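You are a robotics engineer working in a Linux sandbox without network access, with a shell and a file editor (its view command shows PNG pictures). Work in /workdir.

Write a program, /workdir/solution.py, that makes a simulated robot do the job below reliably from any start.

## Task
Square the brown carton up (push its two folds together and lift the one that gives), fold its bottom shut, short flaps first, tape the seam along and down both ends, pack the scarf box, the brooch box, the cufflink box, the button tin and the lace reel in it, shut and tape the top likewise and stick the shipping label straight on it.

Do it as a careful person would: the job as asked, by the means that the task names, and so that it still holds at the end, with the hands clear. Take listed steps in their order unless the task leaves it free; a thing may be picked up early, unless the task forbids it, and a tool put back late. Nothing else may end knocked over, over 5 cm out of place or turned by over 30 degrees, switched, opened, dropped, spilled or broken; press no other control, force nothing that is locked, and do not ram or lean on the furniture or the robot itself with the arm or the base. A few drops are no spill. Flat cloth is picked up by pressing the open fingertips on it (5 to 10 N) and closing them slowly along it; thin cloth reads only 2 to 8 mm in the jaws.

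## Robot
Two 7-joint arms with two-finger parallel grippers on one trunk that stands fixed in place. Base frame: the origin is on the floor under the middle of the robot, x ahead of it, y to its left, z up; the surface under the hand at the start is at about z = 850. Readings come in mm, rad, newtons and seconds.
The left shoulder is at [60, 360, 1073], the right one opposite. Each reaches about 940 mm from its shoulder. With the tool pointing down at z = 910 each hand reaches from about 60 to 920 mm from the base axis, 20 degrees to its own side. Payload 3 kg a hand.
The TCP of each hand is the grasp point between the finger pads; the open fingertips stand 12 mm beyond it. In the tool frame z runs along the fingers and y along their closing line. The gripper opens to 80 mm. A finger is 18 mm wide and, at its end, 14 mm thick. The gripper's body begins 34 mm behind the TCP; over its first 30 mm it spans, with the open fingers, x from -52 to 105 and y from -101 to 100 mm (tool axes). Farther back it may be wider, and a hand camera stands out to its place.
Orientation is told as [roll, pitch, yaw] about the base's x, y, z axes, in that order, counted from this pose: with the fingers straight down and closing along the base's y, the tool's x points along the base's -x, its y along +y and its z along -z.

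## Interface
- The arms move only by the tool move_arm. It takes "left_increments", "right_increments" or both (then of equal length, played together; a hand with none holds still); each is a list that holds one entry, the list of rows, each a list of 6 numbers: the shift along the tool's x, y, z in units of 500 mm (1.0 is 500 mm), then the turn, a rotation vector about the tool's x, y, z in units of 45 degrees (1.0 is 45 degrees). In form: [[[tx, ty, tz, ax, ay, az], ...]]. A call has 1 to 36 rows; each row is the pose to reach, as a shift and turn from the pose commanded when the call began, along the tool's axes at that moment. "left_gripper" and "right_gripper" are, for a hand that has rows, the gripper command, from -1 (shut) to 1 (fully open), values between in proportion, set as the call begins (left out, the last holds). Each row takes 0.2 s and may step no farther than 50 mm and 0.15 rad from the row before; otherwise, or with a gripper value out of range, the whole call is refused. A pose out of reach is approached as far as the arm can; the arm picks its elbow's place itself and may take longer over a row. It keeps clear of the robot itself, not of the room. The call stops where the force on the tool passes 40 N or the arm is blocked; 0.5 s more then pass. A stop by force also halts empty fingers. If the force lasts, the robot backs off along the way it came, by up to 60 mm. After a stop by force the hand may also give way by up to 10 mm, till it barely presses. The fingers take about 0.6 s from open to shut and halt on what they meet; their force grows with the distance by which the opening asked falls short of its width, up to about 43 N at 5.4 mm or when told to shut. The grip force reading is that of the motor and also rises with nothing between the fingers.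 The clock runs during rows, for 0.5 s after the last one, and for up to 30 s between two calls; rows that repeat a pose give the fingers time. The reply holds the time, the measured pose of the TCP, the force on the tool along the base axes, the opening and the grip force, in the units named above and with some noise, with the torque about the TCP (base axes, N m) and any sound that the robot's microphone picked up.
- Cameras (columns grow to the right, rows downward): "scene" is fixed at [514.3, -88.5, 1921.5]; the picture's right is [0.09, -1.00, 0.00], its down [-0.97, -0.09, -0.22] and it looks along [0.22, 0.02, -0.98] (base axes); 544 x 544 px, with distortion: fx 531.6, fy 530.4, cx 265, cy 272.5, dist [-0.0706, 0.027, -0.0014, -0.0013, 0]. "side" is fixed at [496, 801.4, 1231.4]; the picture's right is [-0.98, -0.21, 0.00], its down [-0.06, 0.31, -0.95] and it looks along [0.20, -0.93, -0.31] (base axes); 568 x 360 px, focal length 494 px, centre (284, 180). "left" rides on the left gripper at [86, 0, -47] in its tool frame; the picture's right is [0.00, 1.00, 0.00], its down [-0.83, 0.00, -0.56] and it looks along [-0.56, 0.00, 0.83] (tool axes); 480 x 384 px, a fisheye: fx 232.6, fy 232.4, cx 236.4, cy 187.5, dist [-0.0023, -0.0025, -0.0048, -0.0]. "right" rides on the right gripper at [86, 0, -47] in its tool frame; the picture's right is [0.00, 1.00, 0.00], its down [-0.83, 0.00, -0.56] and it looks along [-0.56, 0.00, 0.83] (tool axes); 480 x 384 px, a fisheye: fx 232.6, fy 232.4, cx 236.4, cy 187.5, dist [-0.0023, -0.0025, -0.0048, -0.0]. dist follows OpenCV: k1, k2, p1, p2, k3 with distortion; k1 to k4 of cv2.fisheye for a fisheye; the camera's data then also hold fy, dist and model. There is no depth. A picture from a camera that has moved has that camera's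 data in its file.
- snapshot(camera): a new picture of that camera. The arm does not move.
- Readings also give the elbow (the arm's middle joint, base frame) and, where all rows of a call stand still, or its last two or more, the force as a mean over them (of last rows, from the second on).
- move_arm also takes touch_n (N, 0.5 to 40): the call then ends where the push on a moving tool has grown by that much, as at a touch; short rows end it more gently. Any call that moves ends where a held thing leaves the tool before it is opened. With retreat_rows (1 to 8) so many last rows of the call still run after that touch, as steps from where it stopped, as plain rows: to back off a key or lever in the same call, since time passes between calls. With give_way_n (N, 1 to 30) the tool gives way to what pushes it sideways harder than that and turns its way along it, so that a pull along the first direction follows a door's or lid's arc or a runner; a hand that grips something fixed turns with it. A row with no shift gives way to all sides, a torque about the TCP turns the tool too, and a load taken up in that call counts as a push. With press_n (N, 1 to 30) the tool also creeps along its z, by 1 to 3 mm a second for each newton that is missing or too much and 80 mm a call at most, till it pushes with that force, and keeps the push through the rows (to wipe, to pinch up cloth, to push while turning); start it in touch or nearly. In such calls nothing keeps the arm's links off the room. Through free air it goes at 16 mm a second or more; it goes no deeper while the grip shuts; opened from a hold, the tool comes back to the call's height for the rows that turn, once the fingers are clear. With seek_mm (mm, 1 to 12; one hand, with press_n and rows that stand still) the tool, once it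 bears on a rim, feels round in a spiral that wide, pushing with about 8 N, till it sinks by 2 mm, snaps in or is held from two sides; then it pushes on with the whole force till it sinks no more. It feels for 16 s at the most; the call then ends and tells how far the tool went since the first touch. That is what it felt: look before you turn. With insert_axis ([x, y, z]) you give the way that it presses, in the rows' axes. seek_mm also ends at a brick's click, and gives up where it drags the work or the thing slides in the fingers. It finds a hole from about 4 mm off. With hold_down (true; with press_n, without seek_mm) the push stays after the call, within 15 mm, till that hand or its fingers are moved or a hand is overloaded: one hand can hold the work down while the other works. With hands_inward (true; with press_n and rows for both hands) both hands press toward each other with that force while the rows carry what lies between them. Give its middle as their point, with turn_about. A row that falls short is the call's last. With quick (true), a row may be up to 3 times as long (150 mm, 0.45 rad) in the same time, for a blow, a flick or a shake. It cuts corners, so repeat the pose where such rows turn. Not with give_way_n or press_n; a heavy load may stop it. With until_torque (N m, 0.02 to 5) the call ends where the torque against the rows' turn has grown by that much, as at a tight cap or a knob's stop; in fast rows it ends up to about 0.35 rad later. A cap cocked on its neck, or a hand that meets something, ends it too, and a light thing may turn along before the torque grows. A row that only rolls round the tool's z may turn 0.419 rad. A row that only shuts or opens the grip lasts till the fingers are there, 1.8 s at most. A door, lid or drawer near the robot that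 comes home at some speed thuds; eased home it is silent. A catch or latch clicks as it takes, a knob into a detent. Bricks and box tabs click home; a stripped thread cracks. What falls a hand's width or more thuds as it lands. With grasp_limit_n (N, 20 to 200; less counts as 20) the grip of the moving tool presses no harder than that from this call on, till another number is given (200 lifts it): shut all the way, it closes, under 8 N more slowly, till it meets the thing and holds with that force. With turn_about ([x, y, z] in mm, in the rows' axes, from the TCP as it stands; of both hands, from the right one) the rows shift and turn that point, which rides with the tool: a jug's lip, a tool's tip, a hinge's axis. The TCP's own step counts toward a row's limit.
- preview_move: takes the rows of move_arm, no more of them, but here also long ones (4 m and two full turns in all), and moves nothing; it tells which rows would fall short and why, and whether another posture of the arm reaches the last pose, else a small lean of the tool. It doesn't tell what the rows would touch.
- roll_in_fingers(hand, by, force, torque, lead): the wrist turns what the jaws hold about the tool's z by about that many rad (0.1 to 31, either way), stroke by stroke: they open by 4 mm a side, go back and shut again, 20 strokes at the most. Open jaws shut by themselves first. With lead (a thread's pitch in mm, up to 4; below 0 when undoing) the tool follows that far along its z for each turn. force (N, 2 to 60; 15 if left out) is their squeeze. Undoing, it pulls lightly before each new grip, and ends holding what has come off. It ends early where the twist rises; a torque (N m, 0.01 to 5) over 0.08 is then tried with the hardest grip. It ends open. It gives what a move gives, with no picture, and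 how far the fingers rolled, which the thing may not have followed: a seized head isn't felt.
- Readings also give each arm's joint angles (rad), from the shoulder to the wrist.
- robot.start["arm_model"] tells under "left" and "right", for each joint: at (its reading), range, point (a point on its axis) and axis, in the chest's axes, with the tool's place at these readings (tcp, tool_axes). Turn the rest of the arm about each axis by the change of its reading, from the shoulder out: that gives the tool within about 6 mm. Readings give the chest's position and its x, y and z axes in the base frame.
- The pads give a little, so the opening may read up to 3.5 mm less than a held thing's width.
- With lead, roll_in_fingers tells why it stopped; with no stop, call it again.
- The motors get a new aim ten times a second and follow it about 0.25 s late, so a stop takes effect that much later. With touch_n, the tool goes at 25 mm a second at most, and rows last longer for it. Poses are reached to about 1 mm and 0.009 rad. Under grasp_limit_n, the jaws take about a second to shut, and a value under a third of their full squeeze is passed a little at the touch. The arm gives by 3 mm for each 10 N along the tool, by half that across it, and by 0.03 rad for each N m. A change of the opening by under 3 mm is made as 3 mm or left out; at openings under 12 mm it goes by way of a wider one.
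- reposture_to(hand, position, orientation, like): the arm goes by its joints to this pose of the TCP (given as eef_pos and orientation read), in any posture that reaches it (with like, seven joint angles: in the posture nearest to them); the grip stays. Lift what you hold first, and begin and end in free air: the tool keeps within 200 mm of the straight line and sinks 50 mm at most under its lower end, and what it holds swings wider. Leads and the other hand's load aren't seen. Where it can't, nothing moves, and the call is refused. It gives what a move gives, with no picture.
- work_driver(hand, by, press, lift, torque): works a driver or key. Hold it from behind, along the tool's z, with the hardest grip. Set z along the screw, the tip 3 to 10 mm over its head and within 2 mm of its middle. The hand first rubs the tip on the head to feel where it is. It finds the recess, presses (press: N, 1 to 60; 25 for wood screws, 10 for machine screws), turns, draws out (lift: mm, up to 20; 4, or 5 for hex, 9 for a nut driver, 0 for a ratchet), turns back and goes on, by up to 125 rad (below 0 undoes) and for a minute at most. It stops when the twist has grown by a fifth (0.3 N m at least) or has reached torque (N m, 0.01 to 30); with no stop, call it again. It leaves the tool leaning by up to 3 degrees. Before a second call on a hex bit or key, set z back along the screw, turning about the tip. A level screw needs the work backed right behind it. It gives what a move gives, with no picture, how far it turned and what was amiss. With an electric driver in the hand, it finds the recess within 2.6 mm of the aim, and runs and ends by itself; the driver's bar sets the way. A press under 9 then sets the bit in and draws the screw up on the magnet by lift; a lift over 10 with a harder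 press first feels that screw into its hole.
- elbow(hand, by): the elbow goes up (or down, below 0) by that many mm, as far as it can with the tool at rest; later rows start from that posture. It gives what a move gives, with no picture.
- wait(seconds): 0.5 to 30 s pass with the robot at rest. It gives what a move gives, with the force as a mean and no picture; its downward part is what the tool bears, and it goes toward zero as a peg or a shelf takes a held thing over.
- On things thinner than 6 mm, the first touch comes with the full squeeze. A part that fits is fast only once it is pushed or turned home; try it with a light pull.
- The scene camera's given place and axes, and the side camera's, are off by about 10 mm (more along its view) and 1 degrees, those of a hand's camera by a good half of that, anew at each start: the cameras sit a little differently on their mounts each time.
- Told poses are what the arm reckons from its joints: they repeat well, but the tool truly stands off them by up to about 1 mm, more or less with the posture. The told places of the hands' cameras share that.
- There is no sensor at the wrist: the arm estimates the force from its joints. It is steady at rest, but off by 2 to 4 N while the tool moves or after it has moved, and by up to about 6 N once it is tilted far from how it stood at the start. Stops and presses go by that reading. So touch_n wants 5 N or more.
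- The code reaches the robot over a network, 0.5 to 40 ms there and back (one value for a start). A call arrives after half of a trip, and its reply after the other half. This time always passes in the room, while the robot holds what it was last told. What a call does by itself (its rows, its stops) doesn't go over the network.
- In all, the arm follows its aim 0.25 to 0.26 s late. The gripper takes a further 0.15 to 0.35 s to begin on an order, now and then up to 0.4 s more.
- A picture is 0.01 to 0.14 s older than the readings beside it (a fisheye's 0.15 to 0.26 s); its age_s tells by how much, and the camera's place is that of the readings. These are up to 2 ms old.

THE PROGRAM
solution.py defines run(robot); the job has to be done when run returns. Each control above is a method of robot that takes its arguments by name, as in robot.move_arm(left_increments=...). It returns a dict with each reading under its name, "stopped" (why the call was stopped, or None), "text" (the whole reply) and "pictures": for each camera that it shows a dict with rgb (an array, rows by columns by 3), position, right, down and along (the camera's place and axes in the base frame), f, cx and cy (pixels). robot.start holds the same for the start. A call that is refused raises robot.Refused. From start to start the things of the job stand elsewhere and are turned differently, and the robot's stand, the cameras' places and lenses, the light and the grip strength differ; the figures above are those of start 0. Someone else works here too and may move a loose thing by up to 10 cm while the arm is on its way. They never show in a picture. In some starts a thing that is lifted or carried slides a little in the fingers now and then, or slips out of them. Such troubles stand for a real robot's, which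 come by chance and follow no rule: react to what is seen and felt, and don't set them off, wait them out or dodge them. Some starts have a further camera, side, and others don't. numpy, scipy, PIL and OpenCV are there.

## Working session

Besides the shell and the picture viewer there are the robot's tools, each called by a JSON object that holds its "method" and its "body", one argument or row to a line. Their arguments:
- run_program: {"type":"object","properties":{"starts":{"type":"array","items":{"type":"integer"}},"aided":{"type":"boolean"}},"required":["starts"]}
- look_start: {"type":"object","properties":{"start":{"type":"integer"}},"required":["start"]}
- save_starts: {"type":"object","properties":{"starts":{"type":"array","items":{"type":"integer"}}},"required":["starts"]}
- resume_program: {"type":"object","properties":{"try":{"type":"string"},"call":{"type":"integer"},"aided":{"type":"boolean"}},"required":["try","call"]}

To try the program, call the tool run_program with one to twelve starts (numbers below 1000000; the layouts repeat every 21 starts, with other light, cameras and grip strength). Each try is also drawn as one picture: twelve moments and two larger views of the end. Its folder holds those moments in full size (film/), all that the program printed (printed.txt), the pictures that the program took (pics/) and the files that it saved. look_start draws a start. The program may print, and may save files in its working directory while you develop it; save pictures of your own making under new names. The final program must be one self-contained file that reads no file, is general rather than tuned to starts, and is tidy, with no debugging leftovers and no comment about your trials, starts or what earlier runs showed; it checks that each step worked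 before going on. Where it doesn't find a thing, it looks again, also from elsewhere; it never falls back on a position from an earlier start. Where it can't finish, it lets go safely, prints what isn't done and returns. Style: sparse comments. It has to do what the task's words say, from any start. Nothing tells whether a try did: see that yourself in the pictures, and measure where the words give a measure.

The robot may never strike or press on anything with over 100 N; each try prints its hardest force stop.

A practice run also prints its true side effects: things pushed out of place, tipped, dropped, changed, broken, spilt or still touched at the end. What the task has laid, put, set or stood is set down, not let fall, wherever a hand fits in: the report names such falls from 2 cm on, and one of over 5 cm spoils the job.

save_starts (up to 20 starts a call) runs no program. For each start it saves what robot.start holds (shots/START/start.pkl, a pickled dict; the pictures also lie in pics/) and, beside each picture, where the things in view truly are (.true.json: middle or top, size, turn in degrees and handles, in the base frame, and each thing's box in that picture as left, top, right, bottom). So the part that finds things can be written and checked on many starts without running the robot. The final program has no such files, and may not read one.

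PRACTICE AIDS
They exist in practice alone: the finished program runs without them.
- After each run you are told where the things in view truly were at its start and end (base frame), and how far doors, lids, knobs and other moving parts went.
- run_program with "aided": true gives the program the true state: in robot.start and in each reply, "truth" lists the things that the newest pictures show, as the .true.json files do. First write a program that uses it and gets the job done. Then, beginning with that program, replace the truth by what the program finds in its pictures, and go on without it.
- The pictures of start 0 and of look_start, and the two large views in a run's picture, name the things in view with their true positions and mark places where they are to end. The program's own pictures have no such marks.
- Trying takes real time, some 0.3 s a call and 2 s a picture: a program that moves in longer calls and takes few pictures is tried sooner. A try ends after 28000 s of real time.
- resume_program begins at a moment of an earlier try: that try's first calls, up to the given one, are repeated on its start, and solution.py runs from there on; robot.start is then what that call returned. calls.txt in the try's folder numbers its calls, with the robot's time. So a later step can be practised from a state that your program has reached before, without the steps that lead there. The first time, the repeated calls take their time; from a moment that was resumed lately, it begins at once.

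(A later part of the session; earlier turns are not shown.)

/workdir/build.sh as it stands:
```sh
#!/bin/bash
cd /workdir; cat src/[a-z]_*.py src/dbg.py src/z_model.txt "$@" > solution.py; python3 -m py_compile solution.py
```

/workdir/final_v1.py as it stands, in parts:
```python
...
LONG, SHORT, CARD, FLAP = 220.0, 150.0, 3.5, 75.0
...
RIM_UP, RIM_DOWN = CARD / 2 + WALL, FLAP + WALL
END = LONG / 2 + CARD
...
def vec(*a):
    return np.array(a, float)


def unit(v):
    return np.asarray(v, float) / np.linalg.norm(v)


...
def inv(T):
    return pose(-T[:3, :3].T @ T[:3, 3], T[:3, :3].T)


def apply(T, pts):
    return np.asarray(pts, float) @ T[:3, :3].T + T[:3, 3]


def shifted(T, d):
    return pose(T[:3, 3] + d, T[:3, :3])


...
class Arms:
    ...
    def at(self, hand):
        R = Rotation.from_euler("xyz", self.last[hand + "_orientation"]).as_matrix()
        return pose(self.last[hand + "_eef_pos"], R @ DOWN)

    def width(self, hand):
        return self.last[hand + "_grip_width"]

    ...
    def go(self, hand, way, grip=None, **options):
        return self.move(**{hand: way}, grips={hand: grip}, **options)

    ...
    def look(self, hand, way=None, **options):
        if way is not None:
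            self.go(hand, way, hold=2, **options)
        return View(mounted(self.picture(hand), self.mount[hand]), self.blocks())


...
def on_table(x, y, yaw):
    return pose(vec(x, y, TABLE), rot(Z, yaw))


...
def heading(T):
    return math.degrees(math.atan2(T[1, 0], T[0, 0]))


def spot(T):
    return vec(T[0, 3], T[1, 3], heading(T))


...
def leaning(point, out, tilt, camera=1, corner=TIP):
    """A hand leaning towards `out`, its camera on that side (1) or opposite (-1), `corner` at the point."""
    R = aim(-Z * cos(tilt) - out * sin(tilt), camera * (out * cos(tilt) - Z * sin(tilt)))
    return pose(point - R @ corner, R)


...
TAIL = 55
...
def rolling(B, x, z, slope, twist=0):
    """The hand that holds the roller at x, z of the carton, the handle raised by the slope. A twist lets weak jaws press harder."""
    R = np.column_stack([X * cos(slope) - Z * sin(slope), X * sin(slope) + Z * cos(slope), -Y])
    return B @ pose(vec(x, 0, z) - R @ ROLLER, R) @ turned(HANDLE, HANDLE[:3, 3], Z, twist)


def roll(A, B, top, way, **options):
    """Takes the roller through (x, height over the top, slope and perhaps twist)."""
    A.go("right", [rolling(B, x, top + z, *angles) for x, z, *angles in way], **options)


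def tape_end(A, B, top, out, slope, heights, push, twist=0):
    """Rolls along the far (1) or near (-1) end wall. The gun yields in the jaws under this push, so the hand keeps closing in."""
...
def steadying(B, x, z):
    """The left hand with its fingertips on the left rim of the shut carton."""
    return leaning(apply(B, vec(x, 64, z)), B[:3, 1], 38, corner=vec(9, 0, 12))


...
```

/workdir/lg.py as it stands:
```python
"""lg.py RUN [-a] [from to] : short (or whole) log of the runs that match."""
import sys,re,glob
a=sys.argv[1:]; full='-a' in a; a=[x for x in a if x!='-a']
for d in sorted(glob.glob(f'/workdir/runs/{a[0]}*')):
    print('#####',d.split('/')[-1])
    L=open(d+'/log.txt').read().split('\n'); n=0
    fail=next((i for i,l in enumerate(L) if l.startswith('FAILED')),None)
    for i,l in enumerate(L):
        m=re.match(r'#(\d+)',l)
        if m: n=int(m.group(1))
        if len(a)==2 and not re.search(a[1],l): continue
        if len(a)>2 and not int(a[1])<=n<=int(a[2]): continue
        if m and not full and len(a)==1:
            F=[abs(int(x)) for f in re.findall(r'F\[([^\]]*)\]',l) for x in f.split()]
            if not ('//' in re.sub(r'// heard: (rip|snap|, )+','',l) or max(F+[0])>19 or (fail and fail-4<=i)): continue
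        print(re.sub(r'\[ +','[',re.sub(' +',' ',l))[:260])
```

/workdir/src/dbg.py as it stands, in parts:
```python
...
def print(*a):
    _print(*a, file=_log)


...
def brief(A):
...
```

```bash
cd /workdir; python3 lg.py 082_start63 -a 129 170 | cut -c1-230; python3 lg.py 082_start63 -a 18 45 | cut -c1-200
```

```text
##### 082_start63
#129 266s take_gun:1003 |l [589 -47 1044] F[1 2 7] w46.2 |r [701 -562 927] F[1 0 0] w45.1 :: W89 b[90 90 89 89] t[0 - - -] at [673 -60 977] -7
#130 267s grip_handle:977 |l [589 -47 1044] F[1 2 6] w46.2 |r [701 -562 902] F[2 -1 0] w45.1 :: W89 b[90 90 89 89] t[0 - - -] at [673 -60 977] -7
#131 269s grip_handle:977 |l [589 -47 1044] F[1 2 6] w46.2 |r [702 -562 902] F[1 -1 2] w21.8 g22 :: W89 b[90 90 89 89] t[0 - - -] at [673 -60 977] -7
#132 273s drag_gun:984 |l [589 -47 1044] F[1 1 6] w46.2 |r [618 -496 902] F[3 -1 -1] w21.8 :: W89 b[90 90 89 89] t[0 - - -] at [673 -60 977] -7
#133 275s drag_gun:985 |l [589 -47 1044] F[1 1 6] w46.2 |r [618 -496 903] F[3 0 -1] w44.8 :: W89 b[90 90 89 89] t[0 - - -] at [673 -60 977] -7
#134 276s take_gun:1007 |l [589 -47 1044] F[1 1 6] w46.2 |r [618 -496 892] F[1 0 -1] w44.8 :: W89 b[90 90 89 89] t[0 - - -] at [673 -60 977] -7
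#135 278s grip_handle:977 |l [588 -47 1044] F[1 1 6] w46.2 |r [617 -496 879] F[-1 2 3] w44.8 :: W89 b[90 90 89 89] t[0 - - -] at [673 -60 977] -7
#136 280s grip_handle:977 |l [588 -47 1044] F[2 1 6] w46.2 |r [618 -496 878] F[0 2 3] w21.8 g22 :: W89 b[90 90 89 89] t[0 - - -] at [673 -60 977] -7
#137 281s take_gun:1010 |l [589 -47 1044] F[2 1 6] w46.2 |r [618 -496 908] F[1 0 -4] w21.8 :: W89 b[90 90 89 89] t[0 - - -] at [673 -60 976] -7
#138 288s tape_seam:1080 |r [822 -79 1234] F[-2 -2 -3] w21.8 :: W89 b[90 90 89 89] t[0 - - -] at [673 -60 977] -7
#139 289s tape_seam:1083 |l [588 -47 1043] F[1 2 12] w46.2 :: W89 t[0 - - -] at [673 -60 977] -7
#140 291s tape_seam:1084 |l [588 -47 1043] F[1 2 12] w46.2 |r [829 -80 1164] F[-1 -2 -7] w21.8 :: W89 t[0 - - -] at [673 -60 977] -7
#141 292s tape_seam:1085 elbow |l [588 -47 1043] F[1 2 12] w46.2 q[-0.5 0.9 1.5 2. -1.7 1.1 1.4] |r [829 -80 1164] F[-1 -2 -7] w21.8 q[0.1 0.7 0. 1.1 1.3 1.2 1.4] // right hand out of reach, approached as far as the arm can: row 1
#142 292s tape_end:1058 |l [588 -47 1043] F[2 2 12] w46.2 |r [829 -80 1164] F[-1 -2 -7] w21.8 :: W89 t[0 - - -] at [673 -60 977] -7
#143 294s tape_end:1059 |l [588 -47 1044] F[0 4 13] w46.2 |r [810 -78 1164] F[1 -2 -6] w21.8 :: W89 t[0 - - -] at [672 -60 977] -7
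#144 298s tape_end:1061 |l [587 -47 1044] F[-1 4 13] w46.2 |r [804 -77 1216] F[2 -1 -4] w24.1 // heard: rip, rip :: W89 t[0 - - -] at [672 -60 977] -7
#145 301s tape_seam:1087 |l [589 -47 1043] F[3 2 12] w46.2 |r [764 -72 1228] F[2 -2 1] w22.2 // heard: rip :: W89 t[0 - - -] at [673 -60 976] -7
#146 305s tape_seam:1088 |l [589 -47 1043] F[4 2 13] w46.2 |r [660 -57 1224] F[-2 -1 4] w24.4 // heard: rip :: W89 t[0 - - -] at [673 -60 976] -7
#147 310s tape_seam:1091 |l [673 5 1066] F[1 2 -2] w79.9 :: W89 at [670 -60 976] -6
#148 312s tape_seam:1093 |l [673 6 1044] F[0 0 11] w79.9 :: W89 at [670 -60 976] -6
#149 317s tape_seam:1094 |l [673 6 1044] F[0 1 11] w79.9 |r [508 -38 1221] F[1 0 3] w24.4 // heard: rip, rip, rip, rip :: W89 at [670 -59 976] -6
#150 320s tape_seam:1095 |l [673 6 1044] F[0 1 11] w79.9 |r [394 -23 1164] F[1 -2 -4] w22.9 // heard: rip :: W89 at [670 -59 976] -6
#151 321s tape_end:1058 |l [673 6 1044] F[0 1 11] w79.9 |r [376 -20 1121] F[1 -2 -4] w22.9 :: W89 at [670 -59 976] -6
#152 323s tape_end:1059 |l [673 6 1044] F[0 1 11] w79.9 |r [396 -22 1120] F[-5 -1 -3] w24.8 // heard: rip :: W89 at [670 -59 976] -6
#153 326s tape_end:1061 |l [673 6 1044] F[0 0 11] w79.9 |r [402 -24 1074] F[-5 0 -2] w25.9 // heard: rip :: W89 at [670 -59 976] -6
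#154 327s tape_seam:1097 |l [673 6 1044] F[0 0 11] w79.9 |r [385 -21 1079] F[-1 -2 -4] w25.9 :: W89 at [670 -59 976] -6
#155 331s tape_seam:1098 |l [673 6 1044] F[-1 2 12] w79.9 |r [422 -228 1268] F[-2 0 -4] w22.9 // heard: snap :: W89 at [670 -59 976] -6
#156 332s tape_seam:1100 |l [674 5 1105] F[0 0 -5] w79.9 :: W89 at [670 -59 976] -6
#157 337s put_gun:1030 |r [618 -497 918] F[1 1 0] w21.8 :: W89 at [670 -59 976] -6
#158 339s put_gun:1031 |r [618 -496 879] F[1 1 2] w21.8 :: W89 at [670 -59 976] -6
#159 342s put_gun:1032 |r [618 -496 880] F[0 1 1] w45.1 :: W89 at [670 -59 976] -6
#160 344s put_gun:1034 |r [618 -497 905] F[0 1 -1] w45.1 :: W89 at [670 -59 976] -6
#161 344s grip_handle:977 |r [619 -497 902] F[0 0 0] w45.1 :: W89 at [670 -59 976] -6
#162 346s grip_handle:977 |r [619 -497 902] F[-1 0 0] w21.8 g22 :: W89 at [670 -59 976] -6
#163 350s drag_gun:984 |r [702 -563 902] F[3 0 0] w21.8 :: W89 at [670 -59 976] -6
#164 352s drag_gun:985 |r [702 -563 903] F[3 0 0] w44.8 :: W89 at [670 -59 976] -6
#165 353s put_gun:1038 |r [702 -562 1003] F[3 0 0] w44.8 :: W89 at [670 -59 976] -6
#166 354s tape:1452 |l [620 6 1160] F[0 1 -3] w79.9 :: W89 at [670 -59 976] -6
#167 358s tape:1452 reposture_to |l [520 249 1170] F[1 -1 -4] w79.9 q[0. -0.3 0.2 2.1 0.1 1.3 0.2] :: W89 at [670 -59 976] -6
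#168 362s watch:862 |r [621 -147 1208] F[1 0 2] w79.9 :: W89 t[- - 2 -] at [670 -59 976] -6
SEEN p20 carton [671.3 -58.9 -5.7] [89 90 90 90 90] score 0.35 err [-0. 0.2 0.3] [-0. 0. 0. -0. -0.] cpu 0.2
SEEN p21 share 1.00 cpu 0.0
=== end t=362.2

##### 082_start63
#19 25s slide_flat:712 |r [726 -183 885] F[2 -2 0] w79.9 :: W2 b[0 -0 0 0] t[- - 0 0] at [733 -159 856] -102 v[98 -21 0]
#20 26s slide_flat:713 |r [726 -184 874] F[1 -2 -1] w79.9 // stopped in row 5 (right hand): the force on the tool changed by as much as was asked; the commanded pose now lies on the row's lin :: W2 b[
#21 32s slide_flat:715 |r [700 -192 874] F[-1 -1 5] w79.9 :: W2 b[- -0 0 0] t[0 - 0 0] at [701 -168 856] -94 v[100 -8 1]
#22 33s slide_flat:716 |r [700 -192 931] F[1 -1 1] w79.9 :: W2 b[- -0 0 0] t[0 - 0 0] at [701 -168 856] -94 v[100 -8 1]
#23 34s see_flat:1414 |r [643 -187 1090] F[1 -1 1] w79.9 :: W2 b[0 -0 0 0] t[- - - 0] at [701 -168 856] -95 v[100 -8 1]
SEEN p11 flat [705.2 -93.1 -94.4] err [0.2 -1.8 0.6] score 0.45 cpu 0.5
#25 37s slide_flat:712 |r [698 -193 884] F[2 0 1] w79.9 :: W2 b[0 -0 0 0] t[- - 0 0] at [701 -168 856] -95 v[100 -8 1]
#26 38s slide_flat:713 |r [698 -193 874] F[1 -1 1] w79.9 // stopped in row 5 (right hand): the force on the tool changed by as much as was asked; the commanded pose now lies on the row's lin :: W2 b[0
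#27 40s slide_flat:715 |r [700 -192 874] F[-2 0 6] w79.9 :: W2 b[- -0 0 0] t[0 - 0 0] at [701 -166 856] -92 v[100 -3 0]
#28 41s slide_flat:716 |r [700 -193 931] F[1 0 -2] w79.9 :: W2 b[0 -0 0 0] t[- - 0 0] at [701 -166 856] -92 v[100 -3 0]
#29 43s see_flat:1414 |r [642 -187 1090] F[2 -2 0] w79.9 :: W2 b[0 -0 0 0] t[- - - 0] at [701 -166 856] -92 v[100 -3 0]
SEEN p12 flat [701.5 -91.8 -91.2] err [-0.2 -1.5 0.8] score 0.47 cpu 0.5
#31 47s square_up:729 |l [704 40 931] F[1 -1 -1] w0.0 g18 |r [695 -376 928] F[0 -1 1] w0.0 g17 :: W2 b[0 -0 0 0] t[0 - - 0] at [701 -166 856] -92 v[100 -3 0]
#32 49s square_up:731 |l [704 37 881] F[0 0 -1] w0.0 |r [696 -371 883] F[-1 0 1] w0.0 :: W2 b[0 -0 0 0] t[0 - - 0] at [701 -166 856] -92 v[100 -3 0]
#33 51s square_up:732 |l [704 36 864] F[0 0 0] w0.0 |r [695 -371 866] F[0 -2 1] w0.0 :: W2 b[0 -0 0 -] t[0 - 0 0] at [701 -166 856] -92 v[100 -3 0]
#34 54s square_up:733 |l [706 32 863] F[1 13 0] w0.0 |r [696 -359 867] F[0 -18 1] w0.0 :: W2 b[0 -0 0 -] t[0 - 0 0] at [701 -163 856] -91 v[100 -2 0]
#35 58s square_up:734 |l [706 30 863] F[1 11 -1] w0.0 |r [696 -352 913] F[0 -13 2] w0.0 :: W20 b[0 -0 0 0] t[0 - 0 -] at [701 -160 879] -91 v[100 -2 0]
#36 65s square_up:738 |l [706 82 874] F[-2 9 0] w0.0 |r [700 -191 1008] F[-4 -8 17] w0.0 :: W97 b[0 0 - 0] t[0 - - 0] at [704 -75 928] -91 v[100 -2 0]
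#37 67s square_up:738 |l [707 88 872] F[-1 10 0] w0.0 |r [701 -180 1006] F[-2 -9 17] w0.0 :: W102 b[0 0 - 0] t[0 - - 0] at [704 -71 927] -91 v[100 -1 0]
#38 71s square_up:739 |l [706 34 865] F[-1 8 0] w0.0 |r [697 -291 985] F[-2 -3 5] w0.0 :: W59 b[0 0 0 0] t[0 - 0 -] at [703 -127 918] -91 v[100 -2 0]
#39 77s square_up:740 |l [706 78 1130] F[-1 0 -1] w0.0 |r [695 -384 1138] F[0 -1 0] w0.0 :: W44 b[0 0 - 0] t[0 - - 0] at [702 -146 906] -91 v[100 -2 0]
#41 81s see_tube:1420 |r [594 -161 1156] F[1 1 -1] w79.9 :: W44 b[0 0 - 0] t[0 - - 0] at [702 -146 906] -91 v[100 -2 0]
SEEN p14 tube [700.5 -90.2 -91. ] 44 score 0.29 err [-1.8 -2.9 -0.2] -1 cpu 0.8
#43 85s see_tube:1421 |r [695 -383 1138] F[-1 -2 2] w0.0 g15 :: W44 b[0 0 - 0] t[0 0 - 0] at [702 -146 906] -91 v[100 -2 0]
#44 87s stand_up:750 |l [586 77 1160] F[0 1 -2] w76.2 :: W44 b[0 0 - 0] t[- 0 - 0] at [702 -146 906] -91 v[100 -2 0]
#45 92s stand_up:751 reposture_to |l [518 -195 1180] F[0 4 -1] w76.2 q[1.8 0.4 -0.9 1.8 -1.6 0.9 0.6] :: W44 b[0 0 - 0] t[- 0 - 0] at [702 -146 906] -91 v[100 -2 0]
```

```bash
cd /workdir; cat t43.py; python3 t43.py 070 | cut -c1-200
```

```text
exec(open("dev.py").read())
for d in sorted(glob.glob("runs/0[7-9]*_start*")):
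    if int(d[5:8])<int(sys.argv[1]): continue
    s="";gf=0
    for l in open(d+"/replies.txt"):
        if '"tape_' not in l[:60] and '"put_gun' not in l[:60]: continue
        r=json.loads(l);w=r['where'].split(':')[0]
        g=[t for t in r.get('truth') or [] if t['name']=='red tape gun']
        if not g or 'handles' not in g[0] or not 20<r['right_grip_width']<35: continue
        if w=='put_gun':
            if s: print(d[5:].replace("_start","/"),"g%.0f"%gf,s,"slid %.0f"%h[0]); s=""
            continue
        G=handpose(r,'right')@inv(HANDLE);gf=r['right_grasp_force']
        c=apply(inv(G),g[0]['centre']);h=apply(inv(G),g[0]['handles'][0]);e=c-h;h[0]+=94
        rip=len(re.findall(r'\brip\b',r['text']))
        if rip or s: s+=" %.0f"%(math.degrees(math.atan2(e[1],e[0]))-10.5)+"r"*rip+"S"*("snap" in r['text'])Traceback (most recent call last):
  File "/workdir/t43.py", line 5, in <module>
    for l in open(d+"/replies.txt"):
             ~~~~^^^^^^^^^^^^^^^^^^
FileNotFoundError: [Errno 2] No such file or directory: 'runs/070_start1/replies.txt'
```

```bash
cd /workdir && python3 t43.py 076 | cut -c1-200; cat t47.py; python3 t47.py 082_start63 2>&1 | cut -c1-200
```

```text
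076/36 g30  1rr -0r 0rr -0 -0 -0rrrr -0 0 -3r -6r -6 -2S -1 slid -2
076/36 g30  0r 2rrS 2r 1rr 1 1 1rrrr 0 -0 -3r -4rrS -5 -1S -1 slid -0
076/39 g24  1rr 0r 1rr 0 0 0rrrr -0 -1 -4r -7r -7 -4S -3 slid 1
076/39 g24  1r 2rrS 3r 8rr 7 7 7rrrr -3 -2 -4r -6rrS -7 -3S -3 slid 6
076/40 g31  1rr 1r 4rr 4 4 4rrrr -1 -1 -4r -5r -5 -2S -2 slid 4
076/40 g31  0r 1rrr 0 0rr 0 0 0rrrr 0 -0 -1r -3rrS -3 -1S -1 slid -1
076/42 g44  1rr 0r 1rr 0 1 1rrrr -0 -1 -0r -1r -1 -1S -0 slid 3
076/42 g43  0r 0rrS 0r 3rr 2 2 3rrrr -1 -1 -1r -1rrS -1 -1S -0 slid 5
076/56 g29  1rr 1r 2rr 2 2 2rrrr -0 -1 -3r -6r -6 -3S -4 slid 2
077/38 g22  8rr 2r 8r 8 8 8rrrr -2r -2 -7r -16r -16 -4S -4 slid 11
078/38 g21  8rr 2r 9r 9 9 9rrrr -3r -3 -7 -8 -8 -9 -9 -12r -12 -3S -3 slid 10
078/38 g21  1r 9rS 2r 4rr 4 4 4rrrr -2 -1 -4r -7rrS -7 -2S -3 slid 3
078/41 g30  1rr 0r 0rr 0 0 0rrrr -0 0 -3r -5r -5 -2S -2 slid -1
078/41 g30  0r 1rrS 0r 0rr 0 0 0rrrr -0 -0 -2r -4rrS -5 -2S -2 slid -1
078/42 g44  0rr -1r -0rr 1 0 0rrrr 0 -0 -1r -2r -2 -1S -1 slid -2
078/42 g44  -0r 1rrS 1r 1rr 1 1 1rrrr -0 -0 -0r -1rrS -1 -0S -0 slid 2
078/43 g34  1rr 1r 1rr 0 0 0rrrr -1 -0 -3r -4r -4 -1S -2 slid -2
078/43 g34  1rrrS 0r 0rr 1 1 -1rrrr 0 -0 -1r -3rrS -3 -2S -1 slid -0
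078/44 g34  1rr 0r 5rr 4 4 4rrrr -1 -1 -2r -3r -2 -2S -1 slid 3
078/44 g35  0r 1rrS 1r 2rr 2 2 2rrrr -1 -1 -2r -2rrS -3 -1S -1 slid 3
078/45 g27  4rr 2r 8r 7 7 7rrrr 6r 6 6 19r 20 -3 -5 -9S -9 -9 -9 -13 -13 slid 10
078/46 g44  0rr -0r -0rr 0 0 -0rrrr -1 0 -0r -1r -1 -0S -1 slid 1
078/46 g44  -0rr 0r 0rr 0 1 -0rrrr 0 0 -1r -2rrS -3 -1S -0 slid 1
078/47 g28  4rr 2r 1rr 1 0 0rrrr 0 -0 -1r -2r -3 -1S -1 slid -1
078/47 g29  1r 3rrS 1rr 1rr 1 1 -0rrrr -0 -1 -1r -4rrS -4 -1S 0 slid -1
078/52 g34  1rr 1r -0rr 0 -0 -0rrrr 0 0 -1r -2r -2 -1S -1 slid -2
078/52 g34  0rrS 0rr -1 -0rr -0 -0 0rrrr 0 -0 -1r -3rrS -3 -1S -2 slid -2
078/56 g29  1rr 1r 5rr 4 4 4rrrr -1 -1 -5r -6r -7 -4S -4 slid 3
078/56 g29  1r 1rrS -0r 0rr 0 0 -0rrrr -0 -0 -1r -5rrS -5 -3S -3 slid -2
080/38 g21  8rr 2r 9r 9 9 9rrrr -5r -5 -9r -10r -11 -4S -4 slid 10
080/38 g21  9rrrS 4r 8rr 8 8 8rrrr -4r -4 -6 -8rrS -8 -3S -3 slid 9
080/41 g30  1rr 2r 1rr 1 1 -0rrrr -0 -0 -3r -5r -4 -0S 0 slid -0
080/41 g30  1r 2rrS 1r 1rr 2 2 1rrrr -0 -0 -1r -2rrS -2 -1S -1 slid -1
080/42 g44  -0rr 0r -0rr 0 -0 0rrrr 0 0 -0r -1rr -1 -1S -1 slid -2
080/42 g44  0rrrS 1rrrS 0 -0rr -0 0 0rrrr -0 -0 -0r -1rrS -1 -1S -0 slid -1
080/48 g25  4rr 2r 8r 7 7 7rrrr -2r -3 -7r -11r -11 -3S -3 slid 6
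080/48 g25  0r 6rrS 1r 1rr 1 1 -0rrrr -1 -0 -4r -7rrS -6 -1S -1 slid 2
080/49 g32  1rr 1r 6rr 6 6 6rrrr -1r -1 -5r -6r -4 -0S -0 slid 3
080/49 g32  0r 1rrS -0r -0rr 0 0 0rrrr -0 0 -1r -3rrS -4 -0S -0 slid -3
080/50 g38  1rr 0r 1rr 1 0 1rrrr -0 -0 -1r -2rr -2 -1S -1 slid 1
080/50 g39  -0r 2rrS 2r 1rr 2 1 -1rrrr -0 -0 -1r -1rrS -0 -1S -0 slid -1
080/51 g39  1rr 1r 1rr 1 1 -0rrrr -0 -0 -0r -1r -1 -0S -1 slid -1
080/53 g27  3rr 1r 1rr 0 0 0rrrr -0 -0 -2r -4r -4 -1S -2 slid 0
080/53 g27  -0r 4rrS 1r 3rr 3 3 3rrrr -1 -1 -3r -6rrS -6 -2S -2 slid 4
080/54 g32  0rr 1r 2rr 2 2 1rrrr -0 0 -1r -3r -3 -2S -2 slid -1
080/54 g32  1r 1rrS 2r 2rr 2 2 0rrrr -0 0 -1r -2rrS -2 -1S -1 slid 2
080/55 g25  5rr 2r 8r 7 7 7rrrr -1r -1 -8r -10r -9 -0S -1 slid 6
080/55 g25  1r 6rrS 2r 1rr 2 1 -1rrrr -1 -0 -2r -5rrS -5 -1S -0 slid 2
080/57 g35  1rr 1r 1rr 1 0 0rrrr -1 -0 -3r -4r -2 -1S -1 slid -1
080/57 g35  -0r 1rrrrS 1 0rr 0 0 -0rrrr -0 0 -1r -2rrS -2 -1S -1 slid -2
exec(open("dev.py").read())
# true roller in the true carton frame
for run in sys.argv[1:]:
    R=replies(run);print('##',run)
    for n,r in R.items():
        w=r['where'].split(':')[0]
        if w in('tape_end','tape_seam') and 20<r['right_grip_width']<35:
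            g=[t for t in r.get('truth') or [] if t['name']=='red tape gun']
            if not g or 'handles' not in g[0]: continue
            A=types.SimpleNamespace(last=r)
            C=true_box(A)
            if C is None: continue
            yaw=wrap(heading(C),180);B=on_table(*C[:2,3],yaw)
            H=handpose(r,'right');G=H@inv(HANDLE)
            c=np.array(g[0]['centre']);h=np.array(g[0]['handles'][0])
            ex=unit(c-h);ez=unit(G[:3,2]-ex*(G[:3,2]@ex));Rg=np.column_stack([ex,np.cross(ez,ex),ez])@rot(Z,-10.3)
            ro=apply(inv(B),c+Rg@(ROLLER-vec(2,1,0)));nom=apply(inv(B),apply(G,ROLLER))
            F=B[:3,:3].T@np.array(r['right_force'])
            print(n,r['where'],'true roller',(ro-vec(0,0,105)).round(),'by hand',(nom-vec(0,0,105)).round(),'w',r['right_grip_width'],'F',F.round(),'rips',len(re.findall(r'\brip\b',r['text'])),'B',spot(B).round(),'snap'*('snap' in r['text']))
## 082_start63
138 tape_seam:1080 true roller [149.  -0.  91.] by hand [147.  -1.  89.] w 21.8 F [-2. -2. -3.] rips 0 B [673. -60.  -7.] 
139 tape_seam:1083 true roller [149.  -0.  90.] by hand [147.  -1.  89.] w 21.8 F [-3. -2. -4.] rips 0 B [673. -60.  -7.] 
140 tape_seam:1084 true roller [143.  -1.  21.] by hand [142.  -2.  19.] w 21.8 F [-1. -2. -7.] rips 0 B [673. -60.  -7.] 
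141 tape_seam:1085 true roller [143.  -2.  21.] by hand [142.  -2.  19.] w 21.8 F [-1. -2. -7.] rips 0 B [673. -60.  -7.] 
142 tape_end:1058 true roller [143.  -2.  21.] by hand [142.  -2.  19.] w 21.8 F [-1. -2. -7.] rips 0 B [673. -60.  -7.] 
143 tape_end:1059 true roller [129.  -2.  21.] by hand [127.  -2.  20.] w 21.8 F [ 1. -2. -6.] rips 0 B [672. -60.  -7.] 
144 tape_end:1061 true roller [128.  -4.  70.] by hand [105.  -2.  73.] w 24.1 F [ 3. -1. -4.] rips 2 B [672. -60.  -7.] 
145 tape_seam:1087 true roller [120.  -1.  83.] by hand [113.  -1.  84.] w 22.2 F [ 2. -1.  1.] rips 1 B [673. -60.  -7.] 
146 tape_seam:1088 true roller [57.  0. 90.] by hand [30. -1. 84.] w 24.4 F [-2. -1.  4.] rips 1 B [673. -60.  -7.] 
147 tape_seam:1091 true roller [58. -0. 90.] by hand [33. -1. 85.] w 24.4 F [-2. -1.  5.] rips 0 B [670. -60.  -6.] 
148 tape_seam:1093 true roller [57. -1. 90.] by hand [33. -1. 85.] w 24.4 F [-1. -1.  4.] rips 0 B [670. -60.  -6.] 
149 tape_seam:1094 true roller [-84.   1.  90.] by hand [-108.    2.   84.] w 24.4 F [ 1. -0.  3.] rips 4 B [670. -59.  -6.] 
150 tape_seam:1095 true roller [-149.    2.   65.] by hand [-146.    2.   73.] w 22.9 F [ 1. -2. -4.] rips 1 B [670. -59.  -6.] 
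151 tape_end:1058 true roller [-136.    3.   57.] by hand [-135.    3.   66.] w 22.9 F [ 1. -2. -4.] rips 0 B [670. -59.  -6.] 
152 tape_end:1059 true roller [-128.   -2.   41.] by hand [-116.    3.   63.] w 24.8 F [-5. -1. -3.] rips 1 B [670. -59.  -6.] 
153 tape_end:1061 true roller [-128.   -5.  -15.] by hand [-109.    2.   17.] w 25.9 F [-5. -0. -2.] rips 1 B [670. -59.  -6.] 
154 tape_seam:1097 true roller [-148.   -4.  -11.] by hand [-129.    2.   19.] w 25.9 F [-1. -2. -4.] rips 0 B [670. -59.  -6.] 
155 tape_seam:1098 true roller [-166. -198.  127.] by hand [-163. -197.  135.] w 22.9 F [-2. -0. -4.] rips 0 B [670. -59.  -6.] snap
156 tape_seam:1100 true roller [-166. -199.  127.] by hand [-163. -197.  134.] w 22.9 F [-1. -0. -4.] rips 0 B [670. -59.  -6.] Traceback (most recent call last):
  File "/workdir/t43.py", line 5, in <module>
    for l in open(d+"/replies.txt"):
             ~~~~^^^^^^^^^^^^^^^^^^
FileNotFoundError: [Errno 2] No such file or directory: 'runs/081_start58/replies.txt'
```

```bash
cd /workdir && cat > exp/e40.py <<'E'

def frame_from_hand(A, top):
    H = A.at("right")
    yaw = heading(H @ inv(rolling(np.eye(4), END + 26, top - TAIL, 85)))
    d = H[:3, 3] - rolling(on_table(0, 0, yaw), END + 26, top - TAIL, 85)[:3, 3]
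    return on_table(d[0], d[1], yaw)


def main(A):
    global _room
    top = RIM_DOWN + CARD
    B = frame_from_hand(A, top)
    _room = types.SimpleNamespace(gun_out=False, gun_in_hand=False)
    print("B", spot(B), "g", A.last["right_grasp_force"], A.width("right"), brief(A))
    A.cmd["right"] = rolling(B, END + 26, top - TAIL, 85)
    ahead, side = B[:3, 0], B[:3, 1]

    def aside(z):
        return steadying(B, -10, top + z)
    wall = tape_end(A, B, top, 1, 85, (-TAIL, -3), 8, np.interp(A.last["right_grasp_force"], (20, 30), (-7, 0)))
    roll(A, B, top, [(wall + 1, 5, 80), (wall - 6, 8.5, 75)], step=3)
    roll(A, B, top, [(25, 8.3, 68)], step=7)
    here = A.cmd["left"]
    upright = leaning(apply(B, vec(-115, 130, top + 35)), unit(side / 2 - ahead), 22)
    A.go("left", [shifted(here, 20 * Z - 20 * ahead), shifted(here, 30 * Z - 30 * ahead + 60 * side), upright,
                  shifted(aside(30), 50 * side), aside(20)], step=20, grip=80)
    A.go("left", aside(-7), step=5)
    roll(A, B, top, [(-40, 8, 66), (-END - 2, 7.5, 64)], step=7)
    roll(A, B, top, [(-END - 26, 7, 56), (-END - 38, 0, 36)], step=12, turn=0.08)
    A.look("right")
    wall = tape_end(A, B, top, -1, 22, (-8, -TAIL), 4)
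    A.look("right")
E
./build.sh exp/e40.py
```

```text
(no output)
```

{"method": "resume_program", "body": {
  "try": "081_start63",
  "call": 141,
  "aided": true
}}

```text
start 63: the program ran to its end; ended at 369 s after 35 calls; force stops 0; side effects: pc gun on the floor; picture: runs/083_start63/film.png
truly, at the start (base frame, mm): brown carton middle [748.0, -86.0, 852.0], turned -102.0 degrees; scarf box middle [729.0, 293.0, 872.0], turned 11.0 degrees; brown carton inside top [705.0, -77.0, 928.0], turned -102.0 degrees; brooch box middle [698.0, 200.0, 871.0], turned 11.0 degrees; cufflink box middle [793.0, 219.0, 873.0], turned 11.0 degrees; button tin middle [715.0, 119.0, 873.0], turned 11.0 degrees; lace reel middle [809.0, 138.0, 873.0], turned 11.0 degrees; shipping label middle [895.0, -420.0, 925.0], turned -88.0 degrees; brown carton back bottom flap middle [630.0, -214.0, 861.0], turned to 0.0 degrees (shut 90.0, open 0.0); brown carton right bottom flap middle [626.0, -249.0, 854.0], turned to -0.0 degrees (shut 90.0, open 0.0); brown carton back wall middle [717.0, -233.0, 861.0], turned to 178.0 degrees (shut 90.0, open 0.0); brown carton front bottom flap middle [661.0, -68.0, 852.0], turned to 0.0 degrees (shut 90.0, open 0.0); brown carton left bottom flap middle [672.0, -34.0, 858.0], turned to 0.0 degrees (shut 90.0, open 0.0); brown carton left wall middle [756.0, -52.0, 858.0], turned to 2.0 degrees (shut 90.0, open 0.0); brown carton back top flap middle [804.0, -251.0, 861.0], turned to 0.0 degrees (shut 90.0, open 0.0); order board middle [746.0, 210.0, 854.0], turned 11.0 degrees
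truly, at the end (base frame, mm): brown carton middle [682.0, -126.0, 976.0], turned -4.0 degrees; scarf box middle [729.0, 293.0, 872.0], turned 11.0 degrees; brown carton inside top [688.0, -49.0, 1021.0], turned -4.0 degrees; brooch box middle [699.0, 200.0, 871.0], turned 11.0 degrees; cufflink box middle [793.0, 219.0, 873.0], turned 11.0 degrees; button tin middle [715.0, 124.0, 873.0], turned 11.0 degrees; lace reel middle [809.0, 138.0, 873.0], turned 11.0 degrees; shipping label middle [895.0, -420.0, 925.0], turned -88.0 degrees; brown carton front bottom flap middle [684.0, -96.0, 1051.0], turned to 52.2 degrees (shut 90.0, open 0.0); brown carton left bottom flap middle [615.0, -44.0, 1025.0], turned to 87.4 degrees (shut 90.0, open 0.0); brown carton back bottom flap middle [692.0, -3.0, 1050.0], turned to 52.4 degrees (shut 90.0, open 0.0); brown carton left wall middle [577.0, -41.0, 976.0], turned to 89.6 degrees (shut 90.0, open 0.0); brown carton back wall middle [695.0, 27.0, 976.0], turned to 90.4 degrees (shut 90.0, open 0.0); brown carton front top flap middle [682.0, -125.0, 888.0], turned to 1.1 degrees (shut 90.0, open 0.0); brown carton right bottom flap middle [762.0, -55.0, 1025.0], turned to 87.4 degrees (shut 90.0, open 0.0); order board middle [746.0, 210.0, 854.0], turned 11.0 degrees
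truly, parts that move: brown carton back bottom flap turns from 90 (shut) to 0 (open) degrees: 0 at the start, -68.4 to 90.3 on the way, 52.4 at the end; brown carton right bottom flap turns from 90 (shut) to 0 (open) degrees: -0 at the start, -0 to 121.7 on the way, 87.4 at the end; brown carton back wall turns from 90 (shut) to 0 (open) degrees: 178 at the start, 45 to 178 on the way, 90.4 at the end; brown carton front bottom flap turns from 90 (shut) to 0 (open) degrees: 0 at the start, -67.8 to 90.3 on the way, 52.2 at the end; brown carton left bottom flap turns from 90 (shut) to 0 (open) degrees: 0 at the start, -0.2 to 114.7 on the way, 87.4 at the end; brown carton left wall turns from 90 (shut) to 0 (open) degrees: 2 at the start, 2 to 135 on the way, 89.6 at the end; brown carton back top flap turns from 90 (shut) to 0 (open) degrees: 0 at the start, -0.6 to 2.3 on the way, 1.5 at the end; brown carton front top flap turns from 90 (shut) to 0 (open) degrees: 0 at the start, -1.1 to 3.5 on the way, 1.1 at the end
```

```bash
cd /workdir; python3 lg.py 083_start63 -a | cut -c1-230; python3 t47.py 083_start63 2>&1 | cut -c1-200
```

```text
##### 083_start63
B [675.4 -59.2 -6.6] g 22.2 21.8 W89 t[0 - - -] at [674 -61 977] -7
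#1 287s tape_end:1058 |l [588 -48 1044] F[1 2 12] w46.6 |r [828 -76 1164] F[-1 -3 -4] w21.8 :: W89 t[0 - - -] at [674 -61 977] -7
#2 289s tape_end:1059 |l [587 -48 1044] F[-1 2 12] w46.6 |r [809 -74 1164] F[0 -2 -4] w21.8 :: W89 t[0 - - -] at [674 -61 977] -7
#3 293s tape_end:1061 |l [587 -48 1044] F[-2 2 12] w46.6 |r [800 -73 1216] F[2 -2 -5] w24.4 :: W89 t[0 - - -] at [673 -61 978] -6
#4 294s tape_end:1064 |l [588 -48 1044] F[0 1 13] w46.6 |r [827 -76 1216] F[-3 -1 -4] w21.8 :: W89 t[0 - - -] at [674 -61 977] -7
#5 295s tape_end:1058 |l [588 -48 1044] F[1 1 13] w46.6 |r [828 -76 1164] F[-1 -2 -2] w21.8 :: W89 t[0 - - -] at [674 -61 977] -7
#6 297s tape_end:1059 |l [587 -48 1044] F[-1 2 12] w46.6 |r [809 -74 1164] F[3 -1 -3] w21.8 :: W89 t[0 - - -] at [674 -61 977] -7
#7 301s tape_end:1061 |l [586 -48 1044] F[-3 3 12] w46.6 |r [797 -73 1216] F[2 -2 -4] w25.5 // heard: rip :: W89 t[0 - - -] at [673 -61 978] -6
#8 304s main:1789 |l [588 -48 1044] F[3 2 12] w46.6 |r [758 -69 1229] F[1 -1 1] w22.9 // heard: rip :: W89 t[0 - - -] at [674 -61 976] -6
#9 308s main:1790 |l [588 -48 1044] F[3 0 12] w46.6 |r [658 -57 1226] F[-1 -1 5] w24.1 :: W89 t[0 - - -] at [674 -61 976] -6
#10 313s main:1793 |l [673 7 1058] F[0 2 -1] w79.5 |r [658 -57 1227] F[-2 0 7] w23.7 // heard: rip :: W90 b[90 90 53 90] t[- - - 2] at [673 -55 976] -8
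#11 314s main:1795 |l [673 7 1043] F[-1 2 22] w79.5 |r [658 -57 1227] F[-1 -1 7] w23.7 :: W90 b[90 90 53 90] t[- - - 2] at [673 -55 976] -8
#12 320s main:1796 |l [673 7 1043] F[-2 3 22] w79.5 |r [505 -40 1222] F[0 -3 4] w23.7 :: W90 b[90 90 53 90] t[- - - 2] at [673 -55 976] -8
#13 323s main:1797 |l [673 7 1043] F[-1 2 21] w79.5 |r [392 -26 1165] F[-2 -2 -4] w22.2 :: W90 b[90 90 53 90] t[- - - 2] at [673 -55 976] -8
#15 324s tape_end:1058 |l [673 7 1043] F[-1 2 22] w79.5 |r [375 -24 1121] F[-1 -1 -2] w22.2 :: W90 b[90 90 53 90] t[- - - 2] at [674 -55 976] -8
#16 326s tape_end:1059 |l [673 7 1043] F[-1 2 22] w79.5 |r [395 -26 1121] F[-4 0 -2] w24.1 :: W90 b[90 90 53 90] t[- - - 2] at [674 -55 976] -8
#17 329s tape_end:1061 |l [673 7 1043] F[-1 2 22] w79.5 |r [399 -27 1074] F[-4 -1 -2] w24.8 :: W90 b[90 90 53 90] t[- - - 2] at [674 -55 976] -8
#18 330s tape_end:1064 |l [673 7 1043] F[-1 2 22] w79.5 |r [375 -24 1074] F[-1 -1 -2] w22.9 :: W90 b[90 90 53 90] t[- - - 2] at [674 -55 976] -8
#19 332s tape_end:1058 |l [673 7 1043] F[-1 2 22] w79.5 |r [375 -24 1121] F[-2 -2 -2] w22.9 :: W90 b[90 90 53 90] t[- - - 2] at [674 -55 976] -8
#20 334s tape_end:1059 |l [673 7 1043] F[-1 2 22] w79.5 |r [394 -26 1121] F[-4 -2 -4] w24.1 :: W90 b[90 90 53 90] t[- - - 2] at [674 -55 976] -8
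#21 337s tape_end:1061 |l [673 7 1043] F[-1 2 22] w79.5 |r [404 -27 1074] F[-3 -1 -2] w24.8 :: W90 b[90 90 53 90] t[- - - 2] at [674 -55 976] -8
#22 338s tape_end:1064 |l [673 7 1043] F[-1 2 22] w79.5 |r [375 -24 1075] F[-1 -1 -3] w25.2 :: W90 b[90 90 53 90] t[- - - 2] at [674 -55 976] -8
#23 339s tape_end:1058 |l [673 7 1043] F[-1 2 22] w79.5 |r [375 -24 1121] F[0 -2 -4] w23.3 :: W90 b[90 90 53 90] t[- - - 2] at [674 -55 976] -8
#24 341s tape_end:1059 |l [673 7 1043] F[-1 2 22] w79.5 |r [395 -26 1121] F[-3 -1 -3] w23.3 :: W90 b[90 90 53 90] t[- - - 2] at [674 -55 976] -8
#25 345s tape_end:1061 |l [673 7 1043] F[-1 2 22] w79.5 |r [410 -28 1074] F[-2 -2 -2] w24.1 :: W90 b[90 90 53 90] t[- - - 2] at [674 -55 976] -8
#26 346s tape_end:1064 |l [673 7 1043] F[-1 2 22] w79.5 |r [375 -24 1074] F[-1 -1 -3] w22.6 :: W90 b[90 90 53 90] t[- - - 2] at [674 -55 976] -8
FAILED ['main:1799'] no tape sticks to the carton's end
[-0.6 1.4 1.7 1.6 -1. 1.1 -0.8] [0.3 -0.5 0.5 2.8 2.5 0.9 -0.6]
#30 352s let_go:1515 |l [673 7 1043] F[-1 2 22] w79.5 |r [375 -25 951] F[-2 -3 1] w22.6 :: W90 b[90 90 53 90] at [674 -55 976] -8
#31 353s let_go:1518 |l [673 7 1043] F[-1 2 22] w79.5 :: W90 b[90 90 53 90] at [674 -55 976] -8
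#32 359s let_go:1521 |l [521 249 1162] F[1 -1 -2] w79.5 :: W90 b[87 - - 52] t[1 - 1 2] at [680 -49 976] -4
#33 361s let_go:1518 |r [376 -24 950] F[-2 -3 2] w47.7 // heard: thud :: W90 b[87 - 52 52] t[1 - 1 2] at [688 -49 976] -4
#34 368s let_go:1521 |r [505 -276 1170] F[0 -1 1] w47.7 :: W90 b[87 87 52 52] t[1 - 1 -] at [688 -49 976] -4
#35 369s let_go:1521 |r [521 -300 1170] F[-1 -1 1] w47.7 :: W90 b[87 87 52 52] t[- - 1 -] at [688 -49 976] -4

## 083_start63
1 tape_end:1058 true roller [140.  63.  30.] by hand [141.   1.  19.] w 21.8 F [-1. -3. -3.] rips 0 B [674. -61.  -7.] 
2 tape_end:1059 true roller [127.  60.  30.] by hand [124.   1.  19.] w 21.8 F [ 1. -2. -4.] rips 0 B [674. -61.  -7.] 
3 tape_end:1061 true roller [129.  24.  74.] by hand [100.   2.  73.] w 24.4 F [ 2. -1. -5.] rips 0 B [673. -61.  -6.] 
4 tape_end:1064 true roller [138.  23.  73.] by hand [139.   3.  72.] w 21.8 F [-3. -1. -4.] rips 0 B [674. -61.  -7.] 
5 tape_end:1058 true roller [141.  23.  21.] by hand [139.   2.  19.] w 21.8 F [-1. -2. -2.] rips 0 B [674. -61.  -7.] 
6 tape_end:1059 true roller [129.  21.  21.] by hand [124.   1.  19.] w 21.8 F [ 3. -1. -3.] rips 0 B [674. -61.  -7.] 
7 tape_end:1061 true roller [127.  16.  69.] by hand [90. -0. 74.] w 25.5 F [ 2. -2. -4.] rips 1 B [673. -61.  -6.] 
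15 tape_end:1058 true roller [-135.    6.   60.] by hand [-139.   -8.   66.] w 22.2 F [-1. -1. -2.] rips 0 B [674. -55.  -8.] 
16 tape_end:1059 true roller [-127.   10.   44.] by hand [-120.   -8.   64.] w 24.1 F [-4. -0. -2.] rips 0 B [674. -55.  -8.] 
17 tape_end:1061 true roller [-128.    6.   -9.] by hand [-115.   -8.   18.] w 24.8 F [-4. -2. -2.] rips 0 B [674. -55.  -8.] 
18 tape_end:1064 true roller [-142.   28.    6.] by hand [-138.   -9.   19.] w 22.9 F [-0. -1. -2.] rips 0 B [674. -55.  -8.] 
19 tape_end:1058 true roller [-142.   28.   53.] by hand [-138.   -8.   67.] w 22.9 F [-2. -2. -2.] rips 0 B [674. -55.  -8.] 
20 tape_end:1059 true roller [-132.   41.   45.] by hand [-120.   -8.   66.] w 24.1 F [-4. -2. -4.] rips 0 B [674. -55.  -8.] 
21 tape_end:1061 true roller [-138.   64.  -10.] by hand [-109.   -7.   19.] w 24.8 F [-3. -1. -2.] rips 0 B [674. -55.  -8.] 
22 tape_end:1064 true roller [-167.   63.  -10.] by hand [-138.   -9.   21.] w 25.2 F [-1. -1. -3.] rips 0 B [674. -55.  -8.] 
23 tape_end:1058 true roller [-148.   42.   48.] by hand [-138.   -9.   67.] w 23.3 F [ 0. -2. -3.] rips 0 B [674. -55.  -8.] 
24 tape_end:1059 true roller [-134.   62.   49.] by hand [-118.   -8.   67.] w 23.3 F [-3. -2. -3.] rips 0 B [674. -55.  -8.] 
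25 tape_end:1061 true roller [-138.   84.   -6.] by hand [-103.   -8.   20.] w 24.1 F [-1. -2. -2.] rips 0 B [674. -55.  -8.] 
26 tape_end:1064 true roller [-139.   29.    9.] by hand [-138.   -8.   20.] w 22.6 F [-0. -1. -3.] rips 0 B [674. -55.  -8.] 
```

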